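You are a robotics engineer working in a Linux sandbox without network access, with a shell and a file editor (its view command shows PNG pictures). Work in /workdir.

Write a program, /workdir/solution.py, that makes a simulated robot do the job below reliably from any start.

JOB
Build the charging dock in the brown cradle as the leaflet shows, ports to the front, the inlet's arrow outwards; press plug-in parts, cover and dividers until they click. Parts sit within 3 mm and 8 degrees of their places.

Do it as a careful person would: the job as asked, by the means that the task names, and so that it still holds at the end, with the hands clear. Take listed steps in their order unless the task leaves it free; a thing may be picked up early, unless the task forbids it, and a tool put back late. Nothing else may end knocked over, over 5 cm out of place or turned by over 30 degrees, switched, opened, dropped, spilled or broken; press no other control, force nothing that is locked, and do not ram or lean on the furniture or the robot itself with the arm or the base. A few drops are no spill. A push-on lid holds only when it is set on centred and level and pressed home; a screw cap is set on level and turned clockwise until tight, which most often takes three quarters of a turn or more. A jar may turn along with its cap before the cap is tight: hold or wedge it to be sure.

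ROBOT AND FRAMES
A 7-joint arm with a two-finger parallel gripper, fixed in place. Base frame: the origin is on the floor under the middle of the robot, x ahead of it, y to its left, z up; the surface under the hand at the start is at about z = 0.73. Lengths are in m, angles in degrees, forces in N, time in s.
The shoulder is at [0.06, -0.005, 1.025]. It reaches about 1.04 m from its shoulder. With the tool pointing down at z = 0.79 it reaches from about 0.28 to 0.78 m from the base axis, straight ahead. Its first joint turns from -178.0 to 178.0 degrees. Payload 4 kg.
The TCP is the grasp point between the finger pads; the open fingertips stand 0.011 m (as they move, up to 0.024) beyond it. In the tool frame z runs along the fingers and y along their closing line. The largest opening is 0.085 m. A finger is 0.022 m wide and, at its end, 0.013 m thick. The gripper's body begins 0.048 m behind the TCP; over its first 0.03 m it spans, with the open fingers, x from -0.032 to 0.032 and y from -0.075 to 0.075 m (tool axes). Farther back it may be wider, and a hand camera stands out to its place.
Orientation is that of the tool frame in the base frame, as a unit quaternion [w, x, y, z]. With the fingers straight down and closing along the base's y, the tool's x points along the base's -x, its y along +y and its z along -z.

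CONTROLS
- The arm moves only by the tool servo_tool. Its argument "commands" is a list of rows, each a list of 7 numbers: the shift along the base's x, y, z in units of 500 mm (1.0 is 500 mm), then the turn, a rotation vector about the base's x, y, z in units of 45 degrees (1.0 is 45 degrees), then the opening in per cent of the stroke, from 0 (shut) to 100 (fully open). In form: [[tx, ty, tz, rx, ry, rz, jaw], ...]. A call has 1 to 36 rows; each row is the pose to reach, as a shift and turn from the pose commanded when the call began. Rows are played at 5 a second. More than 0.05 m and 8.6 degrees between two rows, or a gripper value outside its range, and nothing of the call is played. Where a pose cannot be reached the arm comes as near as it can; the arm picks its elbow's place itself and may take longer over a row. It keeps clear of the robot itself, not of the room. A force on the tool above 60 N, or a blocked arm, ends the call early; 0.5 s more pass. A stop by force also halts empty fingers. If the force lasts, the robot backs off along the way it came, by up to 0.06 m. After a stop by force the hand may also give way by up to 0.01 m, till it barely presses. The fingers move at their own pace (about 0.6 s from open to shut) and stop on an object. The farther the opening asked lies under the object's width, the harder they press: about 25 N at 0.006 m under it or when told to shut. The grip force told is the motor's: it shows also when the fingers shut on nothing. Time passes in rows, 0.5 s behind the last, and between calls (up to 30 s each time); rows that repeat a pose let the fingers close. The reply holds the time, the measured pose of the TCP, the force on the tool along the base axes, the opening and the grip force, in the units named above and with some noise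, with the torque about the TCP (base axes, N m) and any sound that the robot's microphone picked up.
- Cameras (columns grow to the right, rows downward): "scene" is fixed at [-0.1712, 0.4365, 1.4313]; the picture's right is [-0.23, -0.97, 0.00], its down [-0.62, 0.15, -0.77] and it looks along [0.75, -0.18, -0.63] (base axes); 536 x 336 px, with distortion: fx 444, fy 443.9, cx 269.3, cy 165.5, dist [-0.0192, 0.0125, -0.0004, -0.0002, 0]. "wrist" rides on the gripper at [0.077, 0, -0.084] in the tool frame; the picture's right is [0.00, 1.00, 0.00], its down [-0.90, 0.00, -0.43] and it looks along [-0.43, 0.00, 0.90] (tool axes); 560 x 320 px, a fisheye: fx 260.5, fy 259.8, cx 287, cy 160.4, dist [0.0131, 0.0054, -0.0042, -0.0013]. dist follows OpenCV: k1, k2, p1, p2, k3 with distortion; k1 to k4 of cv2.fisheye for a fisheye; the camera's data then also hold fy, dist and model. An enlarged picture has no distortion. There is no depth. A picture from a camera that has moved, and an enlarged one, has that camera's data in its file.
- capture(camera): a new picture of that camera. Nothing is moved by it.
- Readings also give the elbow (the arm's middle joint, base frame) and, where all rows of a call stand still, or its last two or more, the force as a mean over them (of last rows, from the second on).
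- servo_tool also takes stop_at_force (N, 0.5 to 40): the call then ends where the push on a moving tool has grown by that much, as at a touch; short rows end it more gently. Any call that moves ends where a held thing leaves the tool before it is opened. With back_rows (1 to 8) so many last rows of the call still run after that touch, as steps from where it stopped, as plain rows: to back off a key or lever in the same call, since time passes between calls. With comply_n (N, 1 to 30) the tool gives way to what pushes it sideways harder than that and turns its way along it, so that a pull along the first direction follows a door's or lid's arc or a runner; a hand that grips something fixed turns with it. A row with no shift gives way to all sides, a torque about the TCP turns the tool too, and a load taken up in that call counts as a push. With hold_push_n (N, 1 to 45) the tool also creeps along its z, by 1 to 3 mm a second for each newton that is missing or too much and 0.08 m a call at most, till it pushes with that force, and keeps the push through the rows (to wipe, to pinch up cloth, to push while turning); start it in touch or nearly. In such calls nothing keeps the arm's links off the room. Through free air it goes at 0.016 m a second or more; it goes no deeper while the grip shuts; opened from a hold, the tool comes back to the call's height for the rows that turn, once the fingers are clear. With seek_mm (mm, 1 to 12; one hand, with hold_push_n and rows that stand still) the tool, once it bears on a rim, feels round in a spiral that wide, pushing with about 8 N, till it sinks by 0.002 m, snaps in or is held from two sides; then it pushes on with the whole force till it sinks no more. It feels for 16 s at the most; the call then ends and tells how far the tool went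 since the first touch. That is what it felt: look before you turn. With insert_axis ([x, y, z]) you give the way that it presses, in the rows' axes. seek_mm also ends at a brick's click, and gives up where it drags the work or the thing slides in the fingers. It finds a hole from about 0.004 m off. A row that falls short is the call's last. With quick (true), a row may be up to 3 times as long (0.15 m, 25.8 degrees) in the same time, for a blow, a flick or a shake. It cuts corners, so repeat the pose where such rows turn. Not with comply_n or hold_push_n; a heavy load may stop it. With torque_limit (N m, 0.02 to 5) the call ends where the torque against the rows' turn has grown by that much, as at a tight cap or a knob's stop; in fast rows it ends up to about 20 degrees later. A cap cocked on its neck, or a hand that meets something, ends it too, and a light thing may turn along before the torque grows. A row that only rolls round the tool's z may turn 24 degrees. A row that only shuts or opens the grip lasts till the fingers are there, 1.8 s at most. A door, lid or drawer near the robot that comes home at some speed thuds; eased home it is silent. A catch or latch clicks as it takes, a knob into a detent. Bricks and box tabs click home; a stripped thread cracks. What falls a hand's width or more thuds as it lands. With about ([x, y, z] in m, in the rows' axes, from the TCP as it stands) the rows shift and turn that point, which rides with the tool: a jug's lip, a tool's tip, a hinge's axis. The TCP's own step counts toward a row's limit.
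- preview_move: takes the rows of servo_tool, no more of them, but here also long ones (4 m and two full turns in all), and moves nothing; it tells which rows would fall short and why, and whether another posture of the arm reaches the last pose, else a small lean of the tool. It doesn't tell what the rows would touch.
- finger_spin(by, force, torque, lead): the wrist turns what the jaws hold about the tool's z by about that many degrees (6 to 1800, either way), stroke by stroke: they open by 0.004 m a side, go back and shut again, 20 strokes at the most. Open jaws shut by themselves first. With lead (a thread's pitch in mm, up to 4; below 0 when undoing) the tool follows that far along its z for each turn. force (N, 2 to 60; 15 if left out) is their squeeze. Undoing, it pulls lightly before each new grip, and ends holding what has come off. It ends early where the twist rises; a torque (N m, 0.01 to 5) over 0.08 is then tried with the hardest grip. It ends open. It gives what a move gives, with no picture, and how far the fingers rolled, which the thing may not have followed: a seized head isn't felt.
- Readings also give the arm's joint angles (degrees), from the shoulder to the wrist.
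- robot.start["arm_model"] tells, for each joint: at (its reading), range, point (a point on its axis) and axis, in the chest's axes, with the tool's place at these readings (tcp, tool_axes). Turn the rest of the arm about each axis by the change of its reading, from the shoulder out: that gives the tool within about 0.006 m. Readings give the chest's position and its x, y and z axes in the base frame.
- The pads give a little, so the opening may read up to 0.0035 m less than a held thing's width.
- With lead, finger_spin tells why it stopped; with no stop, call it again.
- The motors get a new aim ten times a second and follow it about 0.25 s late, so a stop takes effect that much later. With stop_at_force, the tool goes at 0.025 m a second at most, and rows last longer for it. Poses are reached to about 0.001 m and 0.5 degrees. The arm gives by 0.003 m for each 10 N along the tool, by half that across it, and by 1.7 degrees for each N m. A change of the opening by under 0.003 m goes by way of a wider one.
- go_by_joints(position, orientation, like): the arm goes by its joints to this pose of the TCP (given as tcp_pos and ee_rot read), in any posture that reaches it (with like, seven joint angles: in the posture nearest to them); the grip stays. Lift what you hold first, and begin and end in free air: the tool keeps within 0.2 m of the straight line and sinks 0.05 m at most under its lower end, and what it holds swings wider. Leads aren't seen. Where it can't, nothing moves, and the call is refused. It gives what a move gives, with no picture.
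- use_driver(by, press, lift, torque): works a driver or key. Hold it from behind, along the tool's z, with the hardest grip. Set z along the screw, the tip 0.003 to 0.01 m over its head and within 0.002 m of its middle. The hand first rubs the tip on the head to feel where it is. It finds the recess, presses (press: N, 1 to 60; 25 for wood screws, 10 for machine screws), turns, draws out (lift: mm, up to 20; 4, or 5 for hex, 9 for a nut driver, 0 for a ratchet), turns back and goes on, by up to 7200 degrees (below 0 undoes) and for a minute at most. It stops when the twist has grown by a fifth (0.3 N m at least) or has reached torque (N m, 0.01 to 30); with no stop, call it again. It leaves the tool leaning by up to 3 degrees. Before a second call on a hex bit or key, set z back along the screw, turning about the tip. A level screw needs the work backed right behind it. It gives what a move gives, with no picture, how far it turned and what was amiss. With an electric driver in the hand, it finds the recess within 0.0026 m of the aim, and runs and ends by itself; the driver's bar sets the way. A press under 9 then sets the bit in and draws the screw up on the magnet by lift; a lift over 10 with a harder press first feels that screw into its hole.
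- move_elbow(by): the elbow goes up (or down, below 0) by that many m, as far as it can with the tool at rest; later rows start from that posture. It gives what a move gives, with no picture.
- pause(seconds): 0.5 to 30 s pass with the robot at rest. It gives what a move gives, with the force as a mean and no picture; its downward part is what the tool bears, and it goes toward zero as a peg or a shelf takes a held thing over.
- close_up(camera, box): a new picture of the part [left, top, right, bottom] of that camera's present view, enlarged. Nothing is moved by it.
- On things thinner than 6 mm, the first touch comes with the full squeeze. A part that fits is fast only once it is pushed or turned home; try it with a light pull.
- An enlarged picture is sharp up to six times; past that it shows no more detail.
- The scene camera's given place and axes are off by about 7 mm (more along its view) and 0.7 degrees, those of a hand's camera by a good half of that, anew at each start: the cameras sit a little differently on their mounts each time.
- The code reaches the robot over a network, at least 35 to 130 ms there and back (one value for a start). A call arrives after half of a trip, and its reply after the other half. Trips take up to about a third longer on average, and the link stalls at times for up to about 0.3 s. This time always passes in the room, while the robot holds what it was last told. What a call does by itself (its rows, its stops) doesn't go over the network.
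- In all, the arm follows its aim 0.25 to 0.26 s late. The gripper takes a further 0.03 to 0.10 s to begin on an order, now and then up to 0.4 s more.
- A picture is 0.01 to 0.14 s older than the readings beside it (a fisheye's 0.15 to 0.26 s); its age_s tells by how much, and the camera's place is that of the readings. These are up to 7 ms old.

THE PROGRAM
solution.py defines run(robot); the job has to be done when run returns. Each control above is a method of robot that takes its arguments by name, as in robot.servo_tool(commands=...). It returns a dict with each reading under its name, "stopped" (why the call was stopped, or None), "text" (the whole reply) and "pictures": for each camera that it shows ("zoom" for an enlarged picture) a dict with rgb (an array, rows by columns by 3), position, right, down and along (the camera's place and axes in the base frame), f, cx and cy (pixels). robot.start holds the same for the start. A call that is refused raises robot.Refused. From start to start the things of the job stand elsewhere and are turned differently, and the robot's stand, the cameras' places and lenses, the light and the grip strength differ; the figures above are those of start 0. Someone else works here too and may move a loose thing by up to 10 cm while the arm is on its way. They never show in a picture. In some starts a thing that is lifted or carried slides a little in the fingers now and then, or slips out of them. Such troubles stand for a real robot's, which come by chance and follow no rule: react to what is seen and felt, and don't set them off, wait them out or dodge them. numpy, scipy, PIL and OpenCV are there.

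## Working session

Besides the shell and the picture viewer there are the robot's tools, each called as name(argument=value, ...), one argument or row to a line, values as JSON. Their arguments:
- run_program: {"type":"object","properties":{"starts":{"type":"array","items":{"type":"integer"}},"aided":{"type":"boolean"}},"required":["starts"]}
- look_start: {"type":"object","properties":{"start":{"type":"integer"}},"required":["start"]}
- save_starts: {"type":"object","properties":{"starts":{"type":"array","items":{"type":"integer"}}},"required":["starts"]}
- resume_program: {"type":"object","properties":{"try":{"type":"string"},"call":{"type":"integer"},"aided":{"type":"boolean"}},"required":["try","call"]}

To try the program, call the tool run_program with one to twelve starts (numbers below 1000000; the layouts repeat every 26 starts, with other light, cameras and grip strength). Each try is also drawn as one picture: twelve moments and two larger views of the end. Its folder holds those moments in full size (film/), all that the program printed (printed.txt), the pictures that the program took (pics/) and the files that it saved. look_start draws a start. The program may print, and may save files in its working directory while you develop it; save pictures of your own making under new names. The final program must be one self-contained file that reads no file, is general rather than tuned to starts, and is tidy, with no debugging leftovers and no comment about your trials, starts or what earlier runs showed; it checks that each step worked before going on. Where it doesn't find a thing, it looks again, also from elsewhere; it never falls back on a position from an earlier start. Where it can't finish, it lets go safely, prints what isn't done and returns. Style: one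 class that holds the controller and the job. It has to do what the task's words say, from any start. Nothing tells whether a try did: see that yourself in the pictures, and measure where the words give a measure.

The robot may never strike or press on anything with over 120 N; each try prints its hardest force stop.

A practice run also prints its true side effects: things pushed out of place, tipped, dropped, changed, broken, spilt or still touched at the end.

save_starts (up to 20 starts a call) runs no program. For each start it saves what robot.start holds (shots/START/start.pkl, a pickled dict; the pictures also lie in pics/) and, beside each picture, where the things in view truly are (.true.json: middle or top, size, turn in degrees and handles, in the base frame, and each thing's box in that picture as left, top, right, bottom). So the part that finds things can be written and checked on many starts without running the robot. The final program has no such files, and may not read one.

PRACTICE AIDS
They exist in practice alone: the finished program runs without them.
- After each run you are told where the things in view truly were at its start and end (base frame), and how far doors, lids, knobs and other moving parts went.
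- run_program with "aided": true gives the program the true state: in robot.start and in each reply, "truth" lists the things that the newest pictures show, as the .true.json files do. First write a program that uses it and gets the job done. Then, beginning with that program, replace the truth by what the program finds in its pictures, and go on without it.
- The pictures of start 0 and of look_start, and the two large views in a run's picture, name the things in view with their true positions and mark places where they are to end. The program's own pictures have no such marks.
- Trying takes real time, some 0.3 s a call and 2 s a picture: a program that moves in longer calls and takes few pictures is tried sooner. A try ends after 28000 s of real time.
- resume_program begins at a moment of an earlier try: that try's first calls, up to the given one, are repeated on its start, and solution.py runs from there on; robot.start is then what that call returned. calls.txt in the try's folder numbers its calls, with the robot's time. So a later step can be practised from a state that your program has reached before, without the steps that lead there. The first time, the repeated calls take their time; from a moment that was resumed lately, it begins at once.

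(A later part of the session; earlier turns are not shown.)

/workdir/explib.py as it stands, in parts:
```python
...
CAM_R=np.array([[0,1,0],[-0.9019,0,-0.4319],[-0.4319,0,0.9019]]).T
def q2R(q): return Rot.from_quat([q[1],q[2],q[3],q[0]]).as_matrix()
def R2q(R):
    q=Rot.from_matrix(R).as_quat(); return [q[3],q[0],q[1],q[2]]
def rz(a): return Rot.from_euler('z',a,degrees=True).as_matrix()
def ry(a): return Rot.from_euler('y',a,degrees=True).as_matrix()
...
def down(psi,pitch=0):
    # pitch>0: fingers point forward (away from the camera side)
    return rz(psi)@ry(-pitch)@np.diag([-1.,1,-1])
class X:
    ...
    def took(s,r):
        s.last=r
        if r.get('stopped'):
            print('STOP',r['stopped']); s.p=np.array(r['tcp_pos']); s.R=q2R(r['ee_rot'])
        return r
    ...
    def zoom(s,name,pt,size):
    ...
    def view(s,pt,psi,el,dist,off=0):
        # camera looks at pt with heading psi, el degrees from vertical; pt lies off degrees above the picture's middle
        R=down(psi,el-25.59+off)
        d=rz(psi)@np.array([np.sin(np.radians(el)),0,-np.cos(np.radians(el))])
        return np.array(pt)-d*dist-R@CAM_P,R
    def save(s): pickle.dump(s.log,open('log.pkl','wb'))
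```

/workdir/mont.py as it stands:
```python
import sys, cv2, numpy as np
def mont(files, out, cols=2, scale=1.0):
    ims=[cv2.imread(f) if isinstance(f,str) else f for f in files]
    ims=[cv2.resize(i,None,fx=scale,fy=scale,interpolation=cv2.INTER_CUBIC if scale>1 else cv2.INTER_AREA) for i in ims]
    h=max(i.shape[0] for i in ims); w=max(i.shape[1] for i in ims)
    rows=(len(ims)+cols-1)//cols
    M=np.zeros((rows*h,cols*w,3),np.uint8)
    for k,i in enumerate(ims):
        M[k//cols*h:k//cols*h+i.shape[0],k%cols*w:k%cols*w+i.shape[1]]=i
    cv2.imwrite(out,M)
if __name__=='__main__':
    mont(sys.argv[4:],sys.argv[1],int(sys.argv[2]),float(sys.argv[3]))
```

```bash
cd /workdir/runs/004_start0; python3 ../../mont.py ../../tmp/a.png 3 1.0 g0.png g1.png g2.png tray1.png cradle.png case.png; cd /workdir; python3 - <<'EOF'
import pickle,numpy as np
for s in range(0,20,2):
    st=pickle.load(open(f'shots/{s}/start.pkl','rb'))
    m=st['arm_model']; P=np.array(m['point']); A=np.array(m['axis'])
    # zero configuration
    from scipy.spatial.transform import Rotation as Rot
    tcp=np.array(m['tcp']); T=np.array(m['tool_axes']).T
    for i in range(6,-1,-1):
        R=Rot.from_rotvec(-A[i]/np.linalg.norm(A[i])*np.radians(m['at'][i])).as_matrix()
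        for j in range(i+1,7): P[j]=P[i]+R@(P[j]-P[i]); A[j]=R@A[j]
        tcp=P[i]+R@(tcp-P[i]); T=R@T
    if s==0: print(P.round(4),A.round(3))
    print(s,m['at'],tcp.round(4),T.round(3).tolist(), st['pictures']['wrist']['f'],st['pictures']['wrist']['cx'],st['pictures']['wrist']['cy'], st['pictures']['wrist']['rgb'].shape)
    w=st['pictures']['wrist']; Rt=np.array(m['tool_axes']).T
    print('    cam in tool',(Rt.T@(w['position']-st['tcp_pos'])).round(4),(Rt.T@w['along']).round(3),(Rt.T@w['right']).round(3), st['pictures']['scene']['position'],st['pictures']['scene']['f'])
EOF
```

```text
[[ 0.06    0.     -0.1284]
 [ 0.06   -0.0054  0.    ]
 [ 0.06   -0.0117  0.2104]
 [ 0.06   -0.0054  0.4208]
 [ 0.0601  0.001   0.6292]
 [ 0.06    0.0012  0.7351]
 [ 0.06    0.0014  0.9026]] [[ 0.  0.  1.]
 [-0.  1.  0.]
 [-0.  0. -1.]
 [-0.  1.  0.]
 [-0. -0. -1.]
 [-0.  1.  0.]
 [-0.  0. -1.]]
0 [-2.35, 31.32, -38.53, 79.63, 19.52, 75.74, 143.11] [0.0601 0.0013 1.0446] [[-1.0, 0.0, 0.0], [-0.0, -1.0, -0.0], [0.0, -0.0, 1.0]] 260.5 287.0 160.4 (320, 560, 3)
    cam in tool [ 0.077  -0.0001 -0.0856] [-0.432 -0.     0.902] [0. 1. 0.] [-0.1712  0.4365  1.4313] 444.0
2 [136.34, -44.67, 88.0, 80.52, 45.23, 98.06, 138.89] [0.0599 0.0015 1.0446] [[-1.0, -0.0, -0.0], [0.0, -1.0, 0.0], [-0.0, 0.0, 1.0]] 260.5 287.0 160.4 (320, 560, 3)
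    cam in tool [ 0.0772  0.     -0.0855] [-0.431 -0.     0.902] [-0.001  1.     0.   ] [-0.4705  0.6439  1.5567] 444.0
4 [79.03, 21.15, -1.8, 81.58, 0.66, 77.2, 99.13] [0.0601 0.0014 1.0446] [[-1.0, 0.0, 0.0], [-0.0, -1.0, -0.0], [0.0, -0.0, 1.0]] 260.5 287.0 160.4 (320, 560, 3)
    cam in tool [ 0.0768  0.0004 -0.0857] [-0.429 -0.     0.903] [-0.002  1.    -0.   ] [ 0.5873 -0.2957  1.5111] 378.6
6 [77.28, 17.66, -45.61, 91.55, 12.89, 76.22, 55.35] [0.0599 0.0013 1.0446] [[-1.0, 0.0, -0.0], [-0.0, -1.0, -0.0], [-0.0, -0.0, 1.0]] 260.5 287.0 160.4 (320, 560, 3)
    cam in tool [ 0.0769  0.0008 -0.0855] [-0.431  0.002  0.902] [ 0.002  1.    -0.001] [-0.354   0.6442  1.4946] 405.7
8 [63.02, 18.55, -0.21, 91.17, 0.07, 70.27, 116.75] [0.0599 0.0014 1.0446] [[-1.0, 0.0, 0.0], [-0.0, -1.0, 0.0], [0.0, 0.0, 1.0]] 260.5 287.0 160.4 (320, 560, 3)
    cam in tool [ 0.0769 -0.0001 -0.0853] [-0.43   0.003  0.903] [ 0.001  1.    -0.003] [ 0.6302 -0.6117  1.3617] 422.9
10 [-14.46, 25.0, -48.86, 79.15, 18.65, 84.04, 146.38] [0.0601 0.0013 1.0446] [[-1.0, 0.0, -0.0], [-0.0, -1.0, 0.0], [-0.0, 0.0, 1.0]] 260.5 287.0 160.4 (320, 560, 3)
    cam in tool [ 0.0765 -0.0001 -0.0857] [-0.431 -0.     0.902] [-0.002  1.    -0.001] [-0.231   0.4973  1.451 ] 402.9
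12 [55.75, 16.27, -1.19, 86.49, 0.34, 77.24, 123.03] [0.0601 0.0014 1.0446] [[-1.0, -0.0, 0.0], [0.0, -1.0, 0.0], [0.0, 0.0, 1.0]] 260.5 287.0 160.4 (320, 560, 3)
    cam in tool [ 0.0772 -0.0002 -0.0854] [-0.43  -0.001  0.903] [-0.001  1.     0.001] [ 0.6291 -0.5222  1.5016] 392.7
14 [76.17, 18.77, -3.49, 81.18, 1.17, 80.05, 100.3] [0.06   0.0014 1.0447] [[-1.0, 0.0, 0.0], [-0.0, -1.0, -0.0], [0.0, -0.0, 1.0]] 260.5 287.0 160.4 (320, 560, 3)
    cam in tool [ 0.0763 -0.0002 -0.0853] [-0.43  -0.001  0.903] [-0.001  1.     0.001] [ 0.5818 -0.5546  1.8405] 444.0
16 [-2.98, 16.72, -34.53, 89.3, 9.64, 76.98, 147.4] [0.06   0.0014 1.0446] [[-1.0, 0.0, -0.0], [-0.0, -1.0, 0.0], [-0.0, 0.0, 1.0]] 260.5 287.0 160.4 (320, 560, 3)
    cam in tool [ 0.0772 -0.     -0.0854] [-0.431  0.001  0.902] [-0.     1.    -0.001] [ 0.5678 -0.6194  1.3622] 427.2
18 [66.66, 16.71, -0.68, 83.32, 0.2, 79.97, 112.68] [0.0599 0.0014 1.0446] [[-1.0, 0.0, 0.0], [-0.0, -1.0, 0.0], [0.0, 0.0, 1.0]] 260.5 287.0 160.4 (320, 560, 3)
    cam in tool [ 0.0772 -0.0004 -0.0857] [-0.43  -0.001  0.903] [-0.     1.     0.001] [1.0297 0.0731 1.3611] 403.4
```

View /workdir/tmp/a.png

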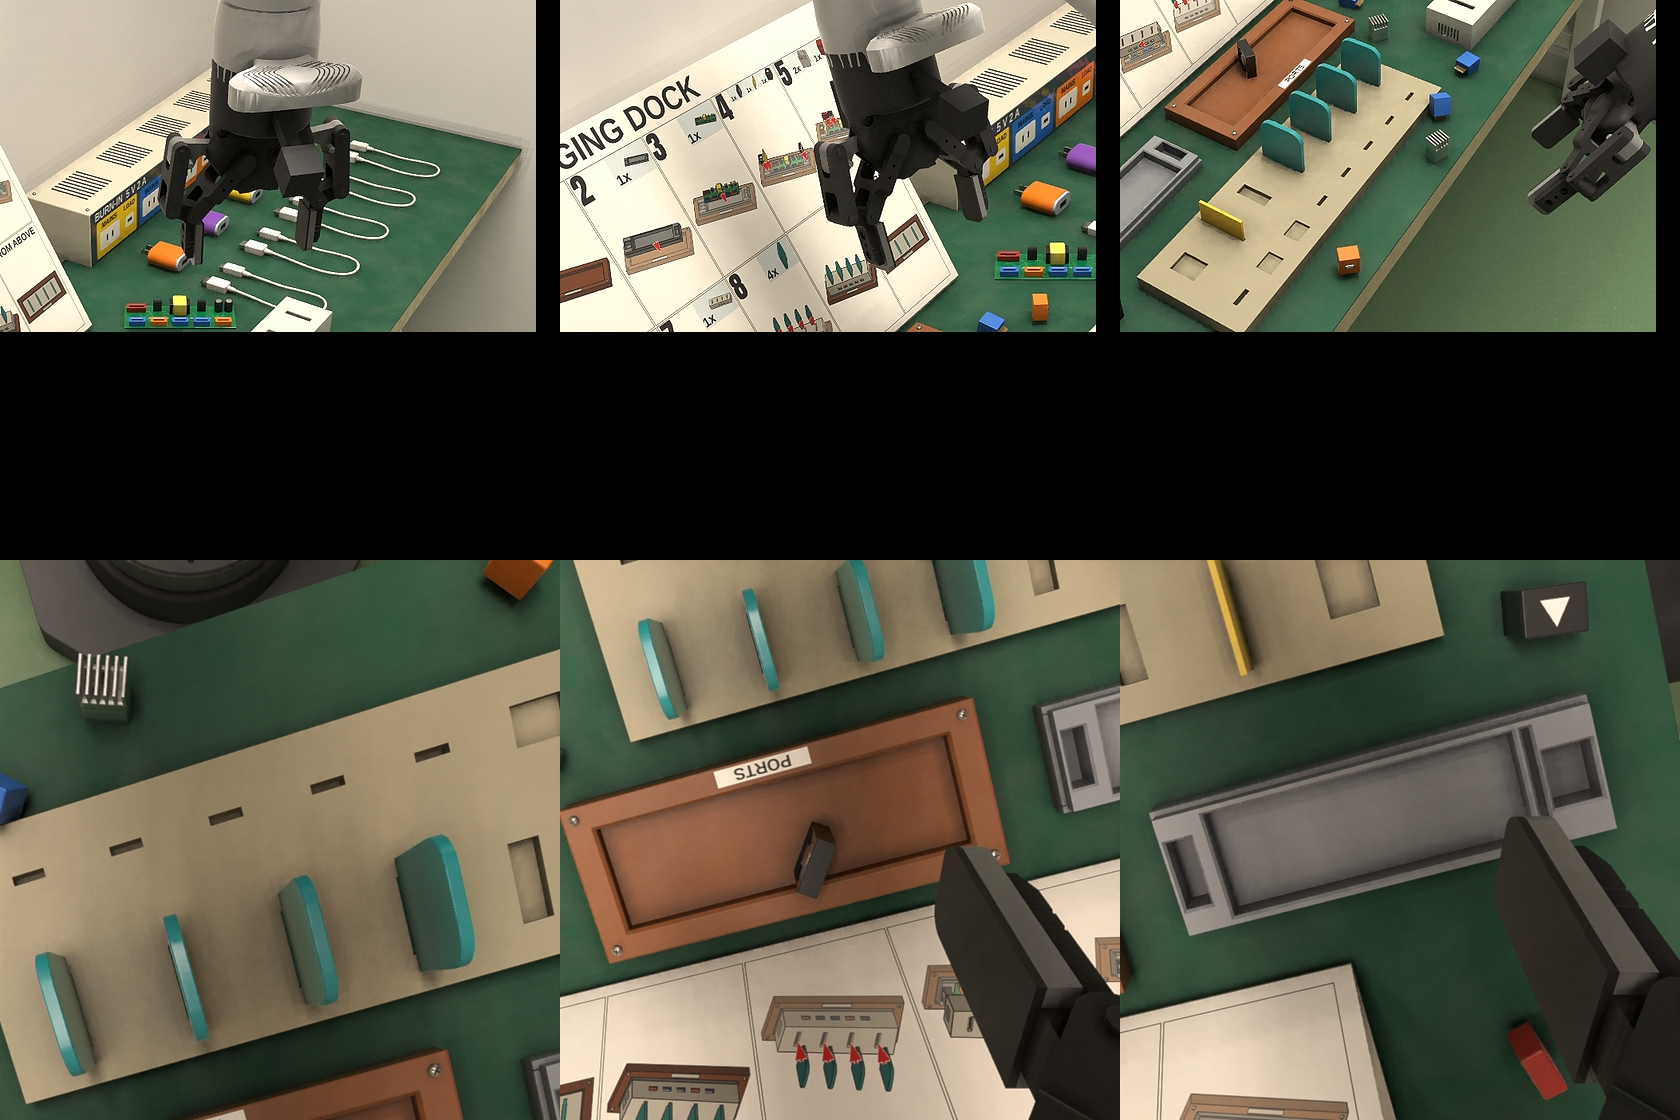

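```bash
cd /workdir; cat >> explib.py <<'EOF'
SH=np.array([0.06,0,1.0247]); L1,L2,L3=0.4208,0.3143,0.3095
LIM=np.array([[-175,175],[-126,126],[-175,175],[2,145],[-175,175],[-117,117],[-175,175.]])
def ik(p,R,sw=0):
    W=np.array(p)-L3*R[:,2]-SH; d=np.linalg.norm(W)
    c=(d*d-L1*L1-L2*L2)/(2*L1*L2)
    if abs(c)>1: return None
    j4=np.degrees(np.arccos(c)); az=np.degrees(np.arctan2(W[1],W[0]))
    j2=np.degrees(np.arccos(W[2]/d)-np.arccos((L1*L1+d*d-L2*L2)/(2*L1*d)))
    U=Rot.from_rotvec(W/d*np.radians(sw)).as_matrix()@rz(az)@ry(j2)
    j1=np.degrees(np.arctan2(U[1,2],U[0,2])); j2=np.degrees(np.arccos(U[2,2])); j3=-np.degrees(np.arctan2(U[2,1],-U[2,0]))
    V=(U@ry(j4)).T@R@rz(180)
    j5=-np.degrees(np.arctan2(V[1,2],V[0,2])); j6=np.degrees(np.arccos(np.clip(V[2,2],-1,1))); j7=-np.degrees(np.arctan2(V[2,1],-V[2,0]))
    return np.array([j1,j2,j3,j4,j5,j6,j7])
def best(p,R):
    out=None
    for sw in (0,12,-12,25,-25,40,-40):
        q=ik(p,R,sw)
        if q is None: return None
        m=np.minimum(q-LIM[:,0],LIM[:,1]-q); m[3]-=8
        if m.min()<3: continue
        c=abs(sw)*0.3+np.maximum(0,15-m).sum()
        if out is None or c<out[0]: out=(c,q)
    return None if out is None else out[1]
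def go(s,p,R):
    q=best(p,R)
    if q is None: print('no ik',p); return False
    try: r=s.r.go_by_joints(position=[float(v) for v in p],orientation=[float(v) for v in R2q(R)],like=[float(v) for v in q])
    except s.r.Refused as e: print('refused',e); return False
    s.p=np.array(p,float); s.R=R; s.took(r)
    e=np.array(r['tcp_pos'])-p; a=np.degrees(Rot.from_matrix(q2R(r['ee_rot'])@R.T).as_rotvec())
    print('go',np.round(p,4),'err',(e*1000).round(1),a.round(2),'j',r['joint angles'],'dq',(r['joint angles']-q).round(0),'t',r['t'])
    return True
X.go=go
def look(s,pt,psi,el,dist,offs=(0,-10,-20,10,20,-25)):
    for off in offs:
        p,R=s.view(pt,psi,el,dist,off)
        if p[2]>0.73+0.07 and best(p,R) is not None: return s.go(p,R)
    print('cannot look',pt,psi,el,dist); return False
X.look=look
EOF
cat > e1.py <<'EOF'
def run(robot):
    x=X(robot); t0=time.time()
    o=np.array([0.403,0.423,0.73]); B=rz(-45)
    P=lambda a,b,c=0: o+B@np.array([a,b,c])/1000
    def L(pt,psi,el,dist,*zs):
        if x.look(pt,45+psi,el,dist):
            for z in zs: x.zoom(*z)
    L(P(185,100),25,15,0.28,('cradle',P(185,100),0.26),('cradle_l',P(100,100),0.1),('cradle_r',P(270,100),0.1))
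    L(P(185,100),-25,35,0.28,('cradle2',P(185,100),0.26),('cradle2_l',P(100,100),0.1),('cradle2_r',P(270,100),0.1),('fan',P(191,113,23),0.06))
    L(P(185,250,120),20,55,0.36,('leaf',P(185,250,120),0.5),('leaf4',P(260,280,170),0.1),('leaf5',P(350,280,170),0.1),('leaf6',P(30,210,60),0.1),('leaf7',P(110,210,60),0.1),('leaf3',P(185,280,170),0.1))
    L(P(-34,99),30,10,0.24,('case',P(-34,99),0.21),('case_l',P(-104,99),0.08),('case_r',P(36,99),0.08))
    L(P(-34,99),-40,45,0.24,('case2',P(-34,99),0.21),('case2_l',P(-104,99),0.08),('case2_r',P(36,99),0.08),('inlet',P(-118,31,13),0.06),('fuse',P(-72,221,13),0.06))
    L(P(0,-30),40,5,0.25,('tray0',P(0,-30),0.22))
    L(P(0,-30),-50,45,0.25,('tray0b',P(0,-30),0.22),('wall',P(0,0,20),0.08),('div',P(94,0,35),0.08))
    L(P(150,-30),0,5,0.25,('tray2',P(150,-30),0.22))
    L(P(485,86),-60,20,0.22,('board',P(485,86),0.15))
    L(P(485,86),-60,50,0.22,('board2',P(485,86),0.15))
    L(P(445,-46,36),0,5,0.24,('cover',P(445,-46,36),0.21))
    L(P(445,-46,36),-100,50,0.22,('cover1',P(445,-46,26),0.21))
    L(P(318,-82,8),10,10,0.2,('blue0',P(318,-82,8),0.05))
    L(P(318,-82,8),-10,55,0.2,('blue1',P(318,-82,8),0.05),('blueb',P(241,-89,12),0.05),('sink0',P(188,-115,13),0.05))
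    L(P(26,-114,13),-50,55,0.2,('or0',P(26,-114,13),0.05))
    L(P(26,-114,13),50,55,0.2,('or1',P(26,-114,13),0.05))
    x.save(); print(time.time()-t0)
EOF
cat explib.py e1.py > solution.py; python3 - <<'EOF'
from explib import *
print(ik([0.5153, 0.1726, 1.0015],down(0),20))
class F: pass
o=np.array([0.403,0.423,0.73]); B=rz(-45)
P=lambda a,b,c=0: o+B@np.array([a,b,c])/1000
import e1
x=X.__new__(X); x.go=lambda p,R:(print((B.T@(p-o)*1000).round(),best(p,R).round()),False)[1]
e1.X=lambda r:x; e1.np=np; e1.rz=rz; e1.time=time; x.save=lambda:0
e1.run(None)
EOF
```

```text
[ -1.48322582  29.73391332 -36.47346301  80.60060099  17.73624543
  75.42424808 144.18440768]
[190.  89. 174.] [  36.   64.   -0.   27.    6.   98. -146.]
[155.  36. 159.] [ 37.  39.  -0.  81.   3.  51. 161.]
[249.  75. 291.] [  18.   33.   -0.   73.  -26.   56. -122.]
[-47. 122. 145.] [  55.   67.   -0.   25.    2.   94. -160.]
[-78.  46. 116.] [ 67.  44.  -0.  82.  24.  46. 103.]
[-13. -14. 143.] [  58.   53.   -0.   59.    9.   87. -155.]
[-58. -79. 123.] [ 71.  33.  -0. 105.  29.  41.  82.]
[150.  -9. 143.] [  47.   58.   29.   52.  -18.   94. -160.]
[503.  96. 145.] [ 13.  70.  -0.  19.   7.  78. 152.]
[430.  54.  97.] [ 19.  52.  -0.  72.  22.  38. 131.]
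[445.   9. 190.] [  10.   59.   -0.   32.    0.   89. -145.]
[382. -35. 133.] [24. 46. -0. 77. 29. 56. 84.]
[315. -65. 103.] [  21.   52.   -0.   66.    9.   75. -150.]
[ 308. -137.   87.] [   4.   32.   -0.  126. -106.   15.  -46.]
[ -17. -150.   92.] [ 78.  32.  -0. 124.  59.  35.  44.]
[  69. -150.   92.] [ 21.  30.  -0. 130. -70.  30. -41.]
0.08412671089172363
```

run_program(
  starts=[0],
)

```text
start 0: the program ran to its end; ended at 188 s after 52 calls; force stops 0; side effects: none; picture: runs/005_start0/film.png
truly, at the start (base frame, m): dock case middle [0.449, 0.518, 0.738], turned -45.0 degrees; main board middle [0.808, 0.141, 0.739], turned -104.0 degrees; mains inlet middle [0.342, 0.529, 0.743], turned -143.0 degrees; insulating wall middle [0.403, 0.423, 0.751], turned -45.0 degrees; small fan middle [0.619, 0.368, 0.753], turned -80.0 degrees; fuse carrier middle [0.508, 0.631, 0.742], turned -118.0 degrees; heat sink middle [0.646, 0.218, 0.743], turned -82.0 degrees; heat sink middle [0.455, 0.208, 0.743], turned -66.0 degrees; blue port module middle [0.51, 0.189, 0.742], turned 91.0 degrees; orange port module middle [0.341, 0.323, 0.743], turned -94.0 degrees; blue port module middle [0.57, 0.14, 0.738], turned 34.0 degrees; blue port module middle [0.714, 0.232, 0.737], turned 140.0 degrees; orange port module middle [0.724, 0.182, 0.743], turned -11.0 degrees; dock cover middle [0.685, 0.075, 0.748], turned 133.0 degrees; teal divider middle [0.47, 0.356, 0.765], turned -45.0 degrees; teal divider middle [0.503, 0.323, 0.765], turned -45.0 degrees
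truly, at the end (base frame, m): dock case middle [0.449, 0.518, 0.738], turned -45.0 degrees; main board middle [0.808, 0.141, 0.739], turned -104.0 degrees; mains inlet middle [0.342, 0.529, 0.743], turned -143.0 degrees; insulating wall middle [0.403, 0.423, 0.751], turned -45.0 degrees; small fan middle [0.619, 0.368, 0.753], turned -80.0 degrees; fuse carrier middle [0.508, 0.631, 0.742], turned -118.0 degrees; heat sink middle [0.646, 0.218, 0.743], turned -82.0 degrees; heat sink middle [0.455, 0.208, 0.743], turned -66.0 degrees; blue port module middle [0.51, 0.189, 0.742], turned 91.0 degrees; orange port module middle [0.341, 0.323, 0.743], turned -94.0 degrees; blue port module middle [0.714, 0.232, 0.737], turned 140.0 degrees; orange port module middle [0.724, 0.182, 0.743], turned -11.0 degrees; dock cover middle [0.685, 0.075, 0.748], turned 133.0 degrees; teal divider middle [0.47, 0.356, 0.765], turned -45.0 degrees; teal divider middle [0.503, 0.323, 0.765], turned -45.0 degrees; teal divider middle [0.536, 0.29, 0.765], turned -45.0 degrees
go [0.6003 0.3514 0.9037] err [-0.2 -0.   0.1] [-0.04  0.02 -0.13] j [36.2, 63.5, 2.2, 27.3, 4.2, 98.0, -145.0] dq [ 0. -0.  2. -0. -2.  0.  1.] t 15.2
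go [0.5379 0.3386 0.8891] err [ 0.4  0.6 -0.1] [ 0.19  0.13 -0.11] j [36.1, 39.1, -0.8, 80.8, 3.9, 51.2, 160.9] dq [-1.  0. -1. -0.  0.  0. -0.] t 31.8
go [0.6317 0.2999 1.0211] err [ 0.1  0.2 -0.4] [-0.2   0.16  0.13] j [18.5, 33.3, 1.5, 72.5, -26.7, 56.6, -120.9] dq [ 1.  0.  2. -0. -1.  1.  1.] t 47.2
go [0.4559 0.5429 0.8753] err [-0.3 -0.2 -0.8] [-0.12  0.09 -0.14] j [55.0, 66.6, 2.1, 25.0, 0.0, 93.8, -159.2] dq [ 0.  0.  2. -0. -2.  0.  1.] t 50.9
go [0.3801 0.511  0.8461] err [ 0.1 -0.3 -0.2] [0.29 0.18 0.05] j [66.0, 44.3, -0.5, 82.4, 24.1, 46.1, 103.0] dq [-1. -0. -0.  0.  0. -0.  0.] t 65.2
go [0.3836 0.4225 0.8733] err [-0.3  0.1 -0.6] [0.05 0.27 0.17] j [58.4, 52.7, 1.7, 59.1, 7.9, 86.6, -153.7] dq [ 1. -0.  2.  0. -1. -0.  1.] t 79.5
go [0.3058 0.4084 0.8531] err [-0.1  0.2  0.5] [0.04 0.05 0.01] j [68.8, 33.1, -3.0, 104.4, 31.4, 42.1, 80.2] dq [-2.  0. -3. -0.  2.  1. -2.] t 92.2
go [0.5025 0.3104 0.8733] err [-0.6 -0.1  0.2] [0.05 0.01 0.04] j [47.7, 57.5, 29.4, 53.0, -18.0, 94.0, -159.5] dq [ 0. -1.  0.  1.  0. -0.  0.] t 105.4
go [0.8263 0.1356 0.8745] err [ 0.4 -0.3 -0.3] [ 0.07  0.04 -0.16] j [12.2, 70.2, -1.9, 18.7, 8.5, 78.5, 151.4] dq [-0.  0. -2. -1.  2.  0. -0.] t 121.9
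go [0.7452 0.1574 0.8267] err [-0.3  0.4  0.5] [-0.09  0.08 -0.31] j [18.4, 52.1, -0.7, 71.5, 22.9, 38.0, 130.2] dq [-0.  0. -1. -0.  1.  0. -1.] t 125.1
go [0.7242 0.1149 0.9203] err [ 0.2 -0.4 -0.1] [-0.16  0.09  0.18] j [10.1, 59.6, 0.8, 31.8, -0.2, 89.2, -144.5] dq [ 0.  0.  1. -0. -1.  0.  0.] t 139.8
go [0.6486 0.128  0.8627] err [-0.1  0.2  0.2] [ 0.03 -0.08  0.05] j [23.5, 46.0, -1.3, 77.4, 30.5, 55.8, 83.4] dq [-1.  0. -1.  0.  1.  0. -1.] t 152.2
go [0.5795 0.154  0.8334] err [-0.  -0.1 -0.3] [ 0.01 -0.02  0.3 ] j [22.2, 52.2, 1.8, 66.4, 7.6, 74.4, -148.5] dq [ 1. -0.  2.  0. -1. -0.  1.] t 164.8
go [0.5244 0.1083 0.8174] err [0.3 0.1 0.4] [0.28 0.08 0.11] j [4.6, 32.5, 1.9, 126.1, -103.9, 16.8, -47.5] dq [ 1.  0.  2. -0.  2.  1. -2.] t 171.4
go [0.2855 0.3288 0.8224] err [-0.4 -0.4 -0.1] [-0.19  0.07 -0.15] j [77.2, 32.4, -0.7, 124.1, 59.4, 35.0, 44.2] dq [-1.  0. -1. -0.  0.  0.  0.] t 180.8
go [0.3456 0.2687 0.8224] err [-0.3 -0.3  0. ] [ 0.02 -0.12  0.25] j [21.5, 30.5, 0.5, 129.7, -70.8, 30.4, -40.1] dq [ 0.  0.  0.  0. -0.  0.  1.] t 188.2
159.95456719398499
```

```bash
cd /workdir/runs/005*; python3 ../../mont.py ../../tmp/a.png 3 1.0 leaf.png leaf3.png leaf4.png leaf5.png leaf6.png leaf7.png;  python3 ../../mont.py ../../tmp/b.png 3 1.0 case.png case_l.png case_r.png case2.png case2_l.png case2_r.png board.png board2.png cover1.png; python3 ../../mont.py ../../tmp/c.png 4 0.8 blue0.png blue1.png blueb.png sink0.png or0.png or1.png inlet.png fuse.png fan.png wall.png div.png cradle2_l.png
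```

```text
(no output)
```

View /workdir/tmp/a.png

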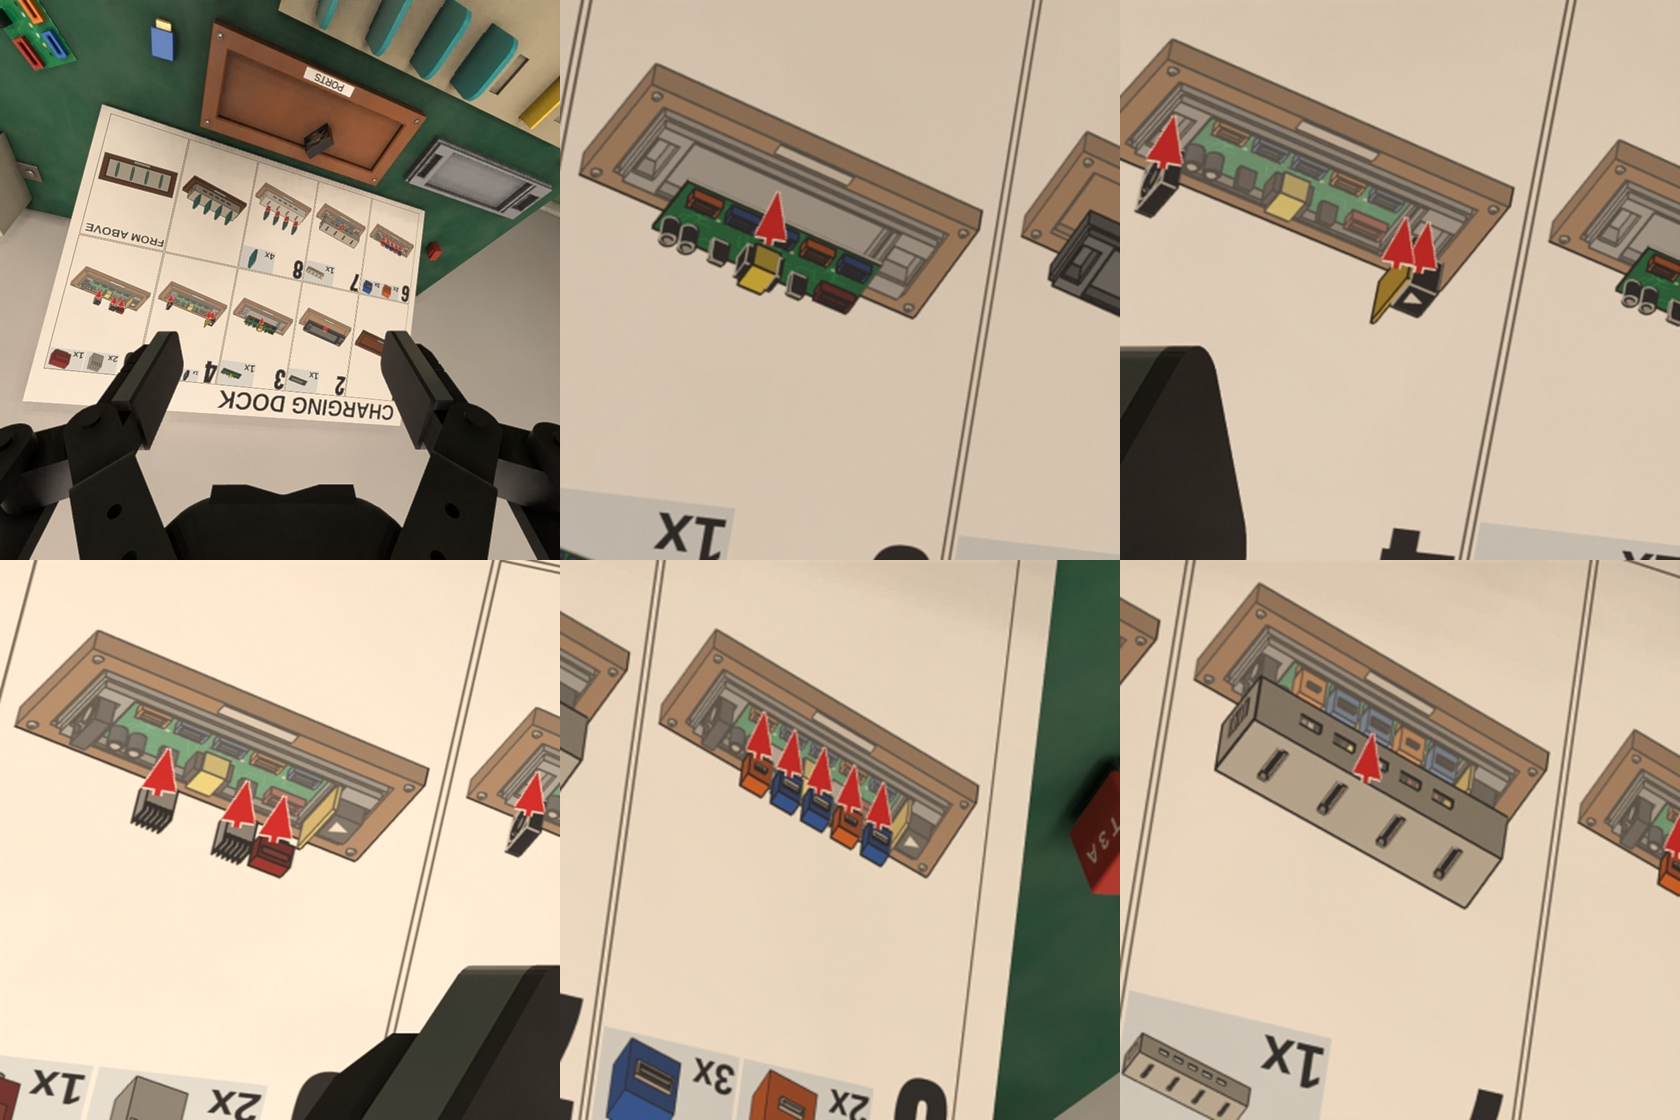

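View /workdir/tmp/b.png

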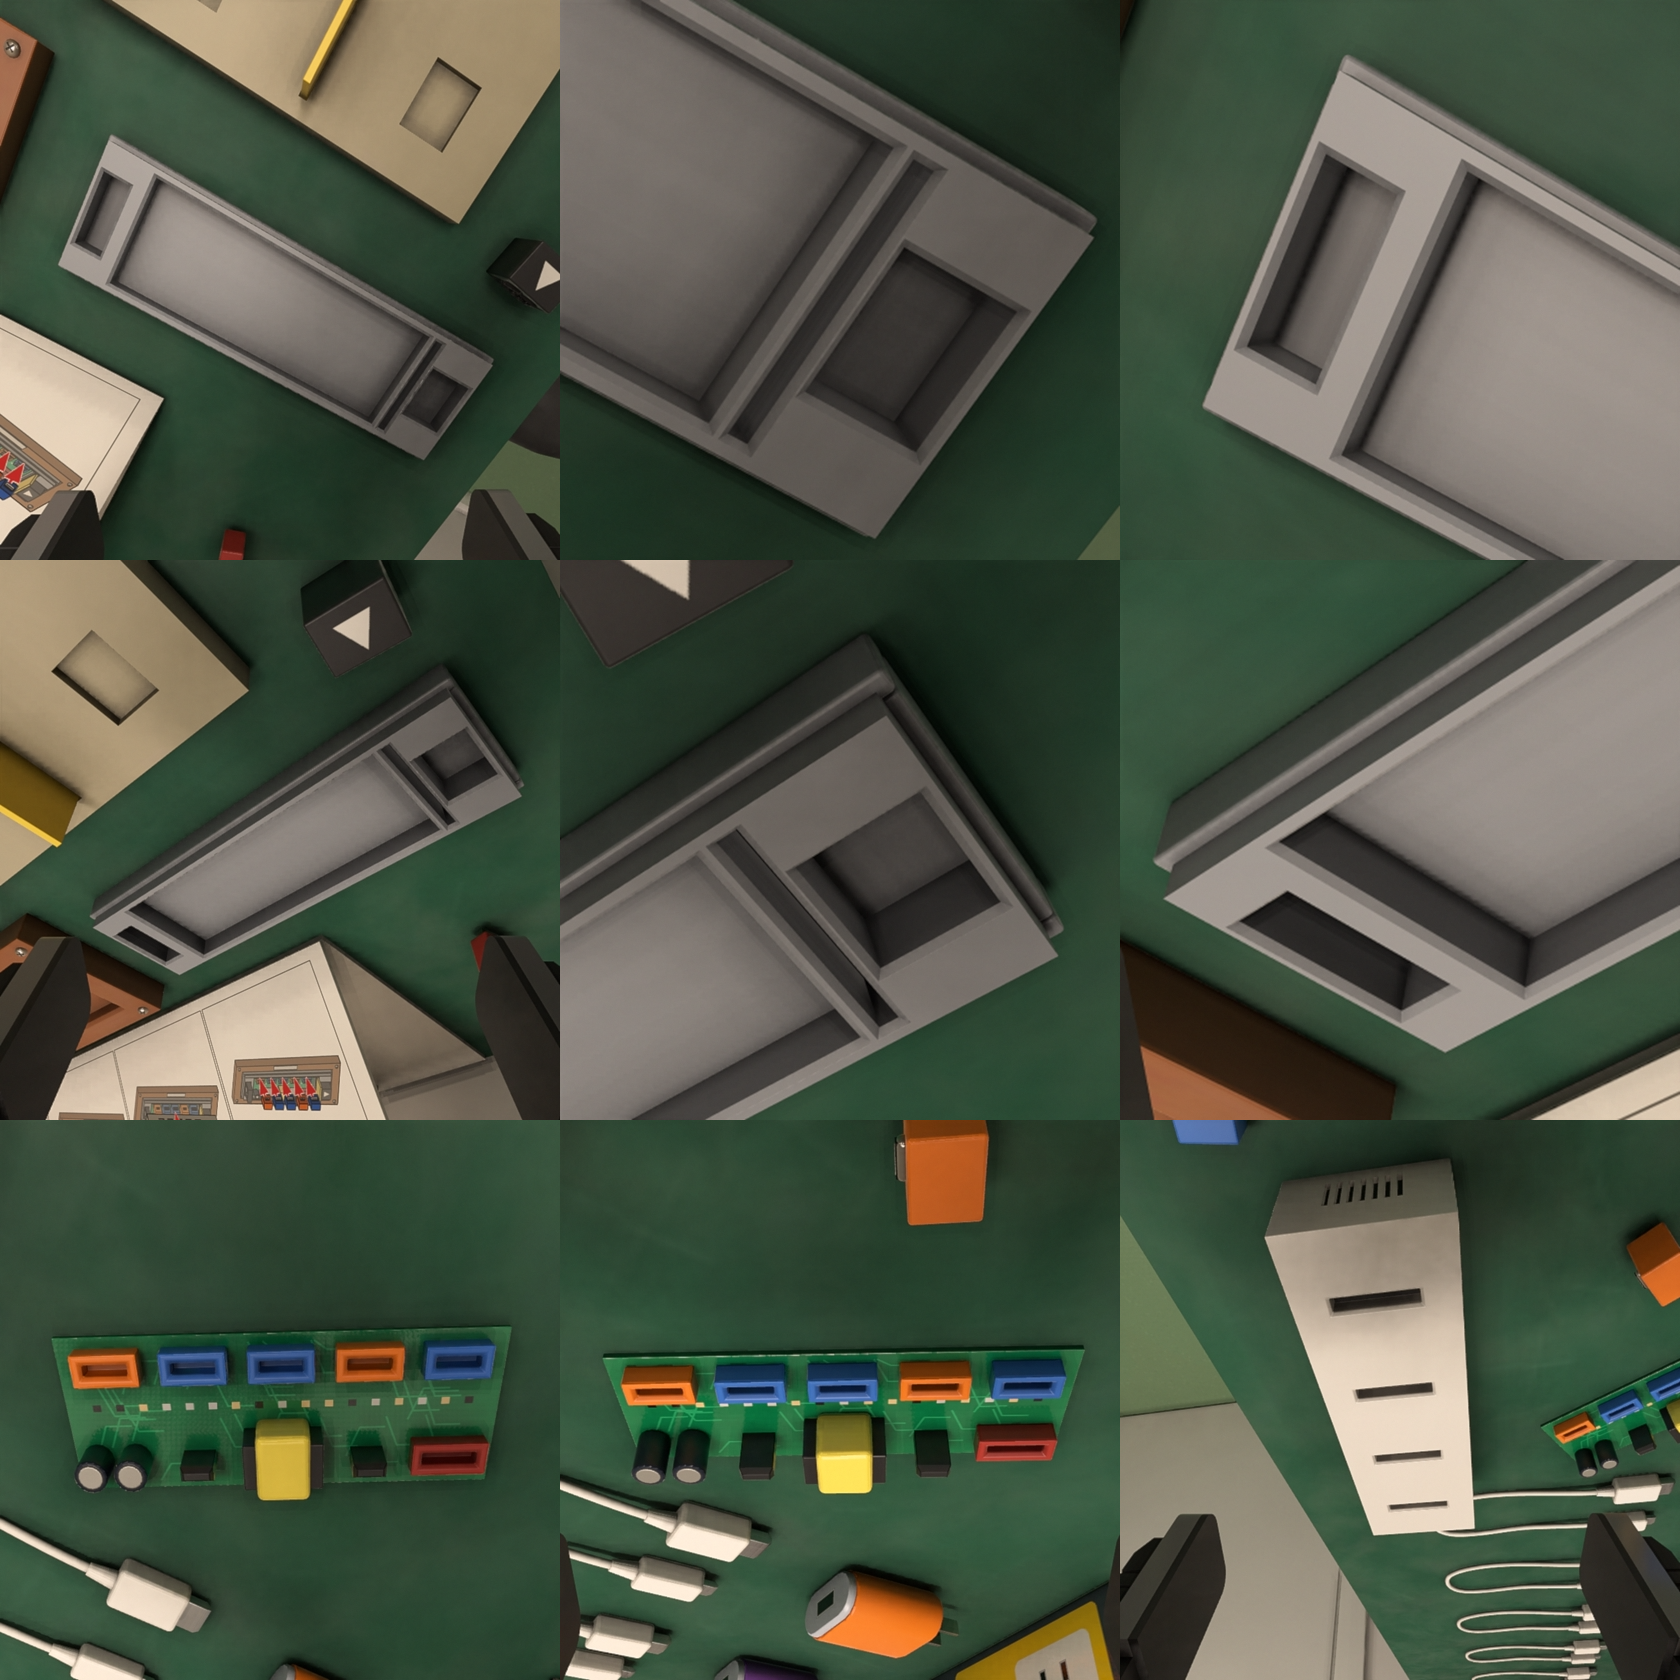

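View /workdir/tmp/c.png

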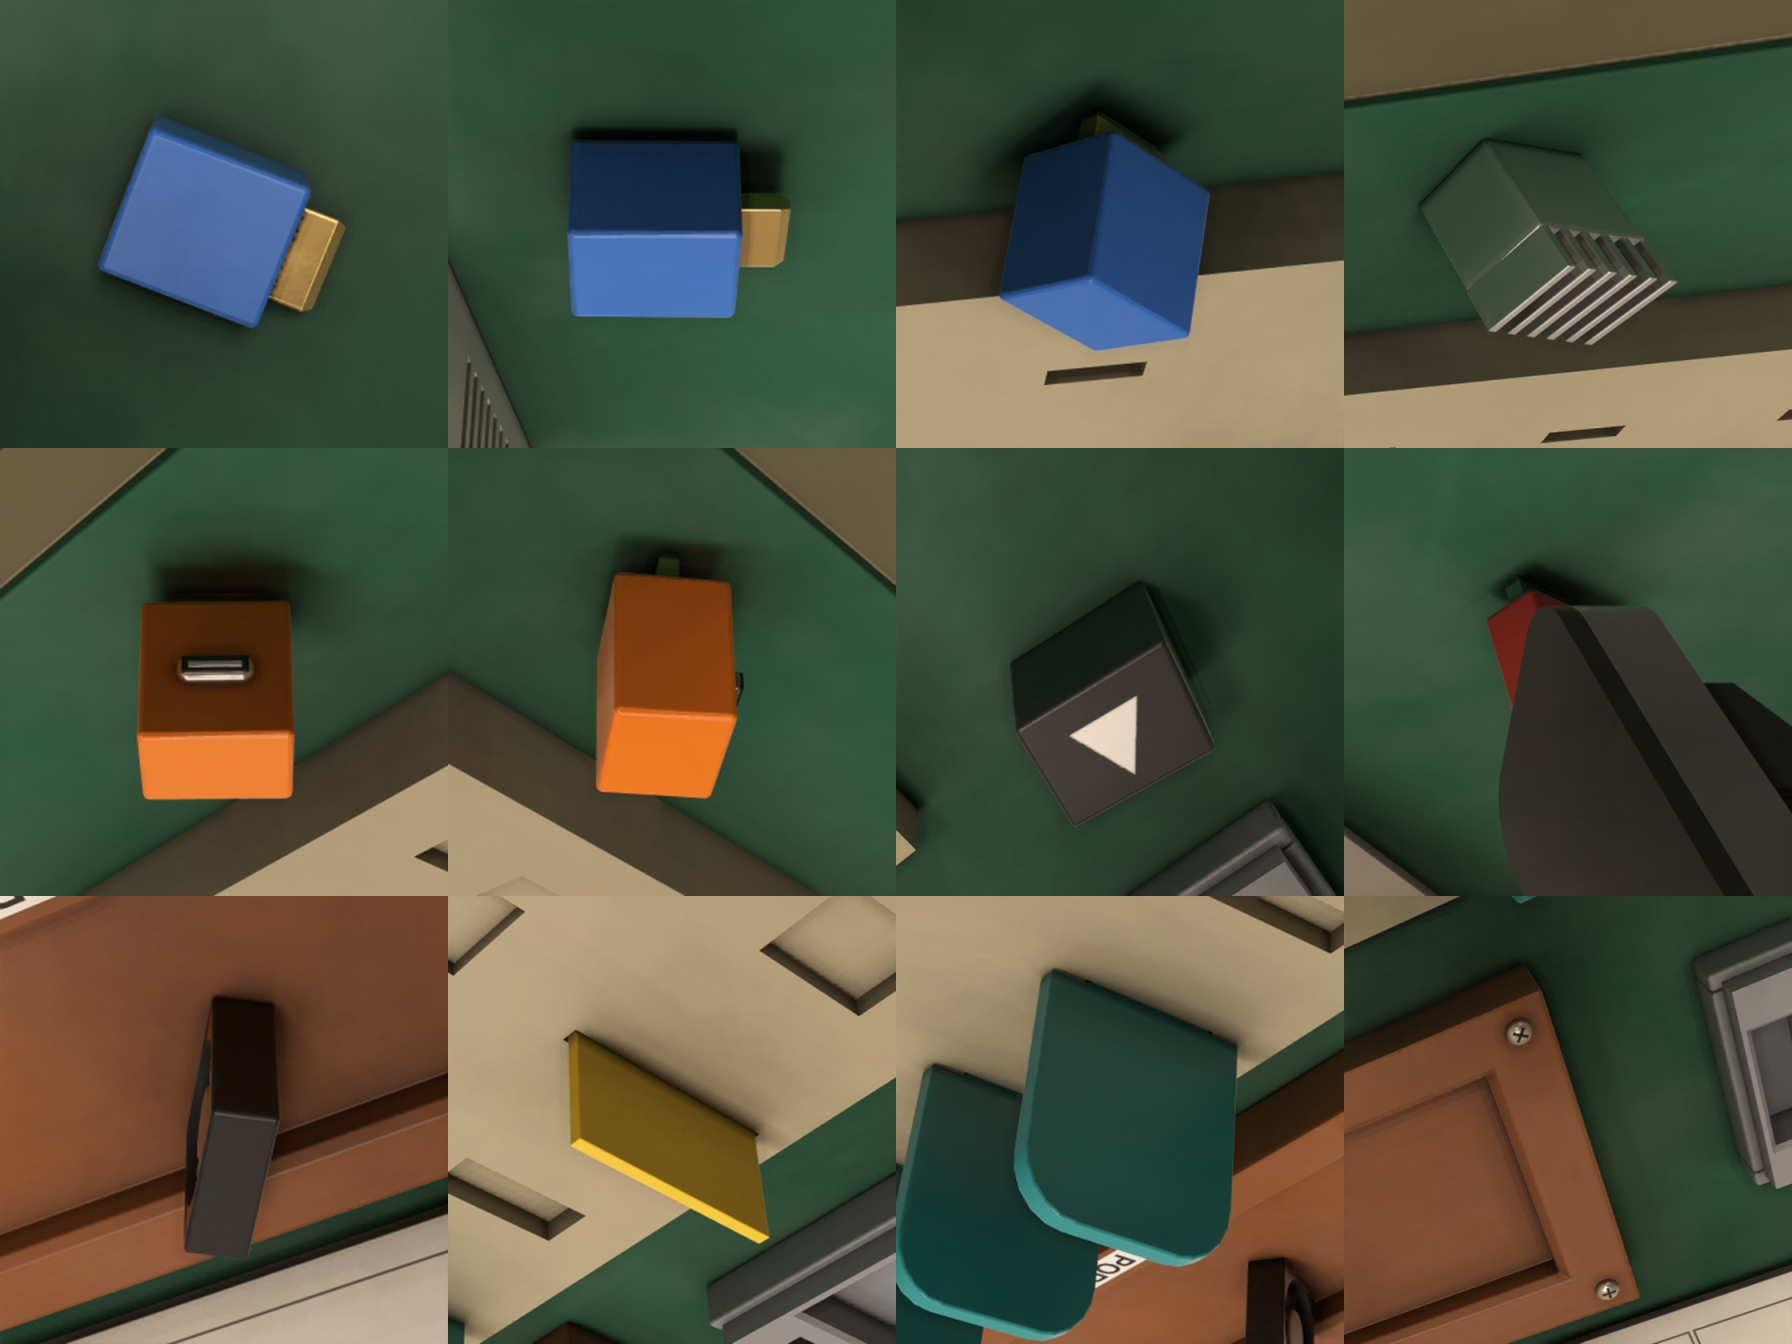

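```bash
cd /workdir; cat > ba.py <<'EOF'
import pickle,sys,numpy as np,cv2,itertools
from explib import *
from scipy.optimize import least_squares
run=sys.argv[1]
log=[l for l in pickle.load(open(run+'/log.pkl','rb')) if not l.get('scene')]
rel=[]
for l in log:
    p=l['pic']; R=q2R(l['q']); Rc=np.array([p['right'],p['down'],p['along']]).T
    rel.append(np.r_[R.T@(p['position']-l['tcp'])*1000,np.degrees(Rot.from_matrix(CAM_R.T@R.T@Rc).as_rotvec())])
print(np.mean(rel,0).round(3),np.std(rel,0).round(3))
sift=cv2.SIFT_create(contrastThreshold=0.02)
F=[sift.detectAndCompute(cv2.cvtColor(l['pic']['rgb'],cv2.COLOR_RGB2GRAY),None) for l in log]
def cam(p,x):
    R=Rot.from_matrix(np.array([p['right'],p['down'],p['along']]).T).as_matrix()
    return p['position']*1000+R@x[:3],R@Rot.from_rotvec(np.radians(x[3:6])).as_matrix()
def rays(p,uv,x):
    c,R=cam(p,x); d=np.c_[(uv-[p['cx'],p['cy']])/p['f'],np.ones(len(uv))]@R.T
    return c,d/np.linalg.norm(d,axis=1)[:,None]
M=[]
for i,j in itertools.combinations(range(len(log)),2):
    if log[i]['tcp']==log[j]['tcp'] or F[i][1] is None or F[j][1] is None or len(F[j][0])<3: continue
    m=[a for a,b in cv2.BFMatcher().knnMatch(F[i][1],F[j][1],k=2) if a.distance<0.75*b.distance]
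    if not m: continue
    M.append((i,j,np.array([F[i][0][a.queryIdx].pt for a in m]),np.array([F[j][0][a.trainIdx].pt for a in m])))
def res(x):
    out=[]
    for i,j,a,b in M:
        c1,d1=rays(log[i]['pic'],a,x); c2,d2=rays(log[j]['pic'],b,x); n=np.cross(d1,d2); n/=np.linalg.norm(n,axis=1)[:,None]
        out.append(n@(c2-c1))
    return np.concatenate(out)
x=np.zeros(6)
for s in (3,1,0.3,0.15):
    r=least_squares(lambda x:np.r_[res(x),x[:3]/40,x[3:]/4],x,loss='cauchy',f_scale=s); x=r.x; e=res(x); print(s,x.round(2),(abs(e)<s).sum(),len(e))
EOF
python3 ba.py runs/005_start0
```

```text
[ 7.6886e+01  1.3900e-01 -8.5883e+01  2.9000e-02 -3.9000e-02 -5.1000e-02] [0.442 0.258 0.282 0.049 0.058 0.046]
3 [ 41.52  22.1  -83.65 -38.31  32.09   4.25] 508 16752
1 [ 40.92  22.77 -84.7  -38.34  31.91   4.3 ] 264 16752
0.3 [ 41.13  23.68 -85.53 -38.33  31.92   4.3 ] 136 16752
0.15 [ 41.25  24.05 -85.86 -38.33  31.92   4.3 ] 111 16752
```

save_starts(
  starts=[26,27],
)

```text
shots/26: start.pkl, pics/000_scene.true.json, pics/000_wrist.true.json
shots/27: start.pkl, pics/000_scene.true.json, pics/000_wrist.true.json
```

```bash
cd /workdir; python3 - <<'EOF'
import json,pickle
for s in (0,26,1,27):
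    t=json.load(open(f'/workdir/shots/{s}/pics/000_scene.true.json'))['things']
    st=pickle.load(open(f'shots/{s}/start.pkl','rb'))
    print(s,[(x['centre'],x['yaw'],x['tilt']) for x in t[:10:2]],st['tcp_pos'],st['pictures']['scene']['position'])
EOF
```

```text
0 [([0.449, 0.518, 0.738], -45.0, 0), ([0.342, 0.529, 0.743], -143.0, 0), ([0.619, 0.368, 0.753], -80.0, 0), ([0.646, 0.218, 0.743], -82.0, 0), ([0.51, 0.189, 0.742], 91.0, 23)] [0.5153, 0.1726, 1.0015] [-0.1712  0.4365  1.4313]
26 [([0.449, 0.518, 0.738], -45.0, 0), ([0.342, 0.529, 0.743], -143.0, 0), ([0.619, 0.368, 0.753], -80.0, 0), ([0.646, 0.218, 0.743], -82.0, 0), ([0.51, 0.189, 0.742], 91.0, 23)] [0.4716, 0.2699, 1.0417] [-0.0564  0.4176  1.5601]
1 [([0.794, 0.038, 0.738], -139.0, 0), ([0.802, 0.19, 0.743], 105.0, 0), ([0.517, 0.066, 0.745], 130.0, 0), ([0.73, 0.224, 0.743], 13.0, 0), ([0.745, 0.118, 0.752], 42.0, 16)] [0.3617, 0.2853, 1.0112] [0.6904 0.7266 1.4018]
27 [([0.794, 0.038, 0.738], -139.0, 0), ([0.802, 0.19, 0.743], 105.0, 0), ([0.517, 0.066, 0.745], 130.0, 0), ([0.73, 0.224, 0.743], 13.0, 0), ([0.745, 0.118, 0.752], 42.0, 16)] [0.5005, 0.0098, 1.0744] [0.6935 0.7512 1.881 ]
```

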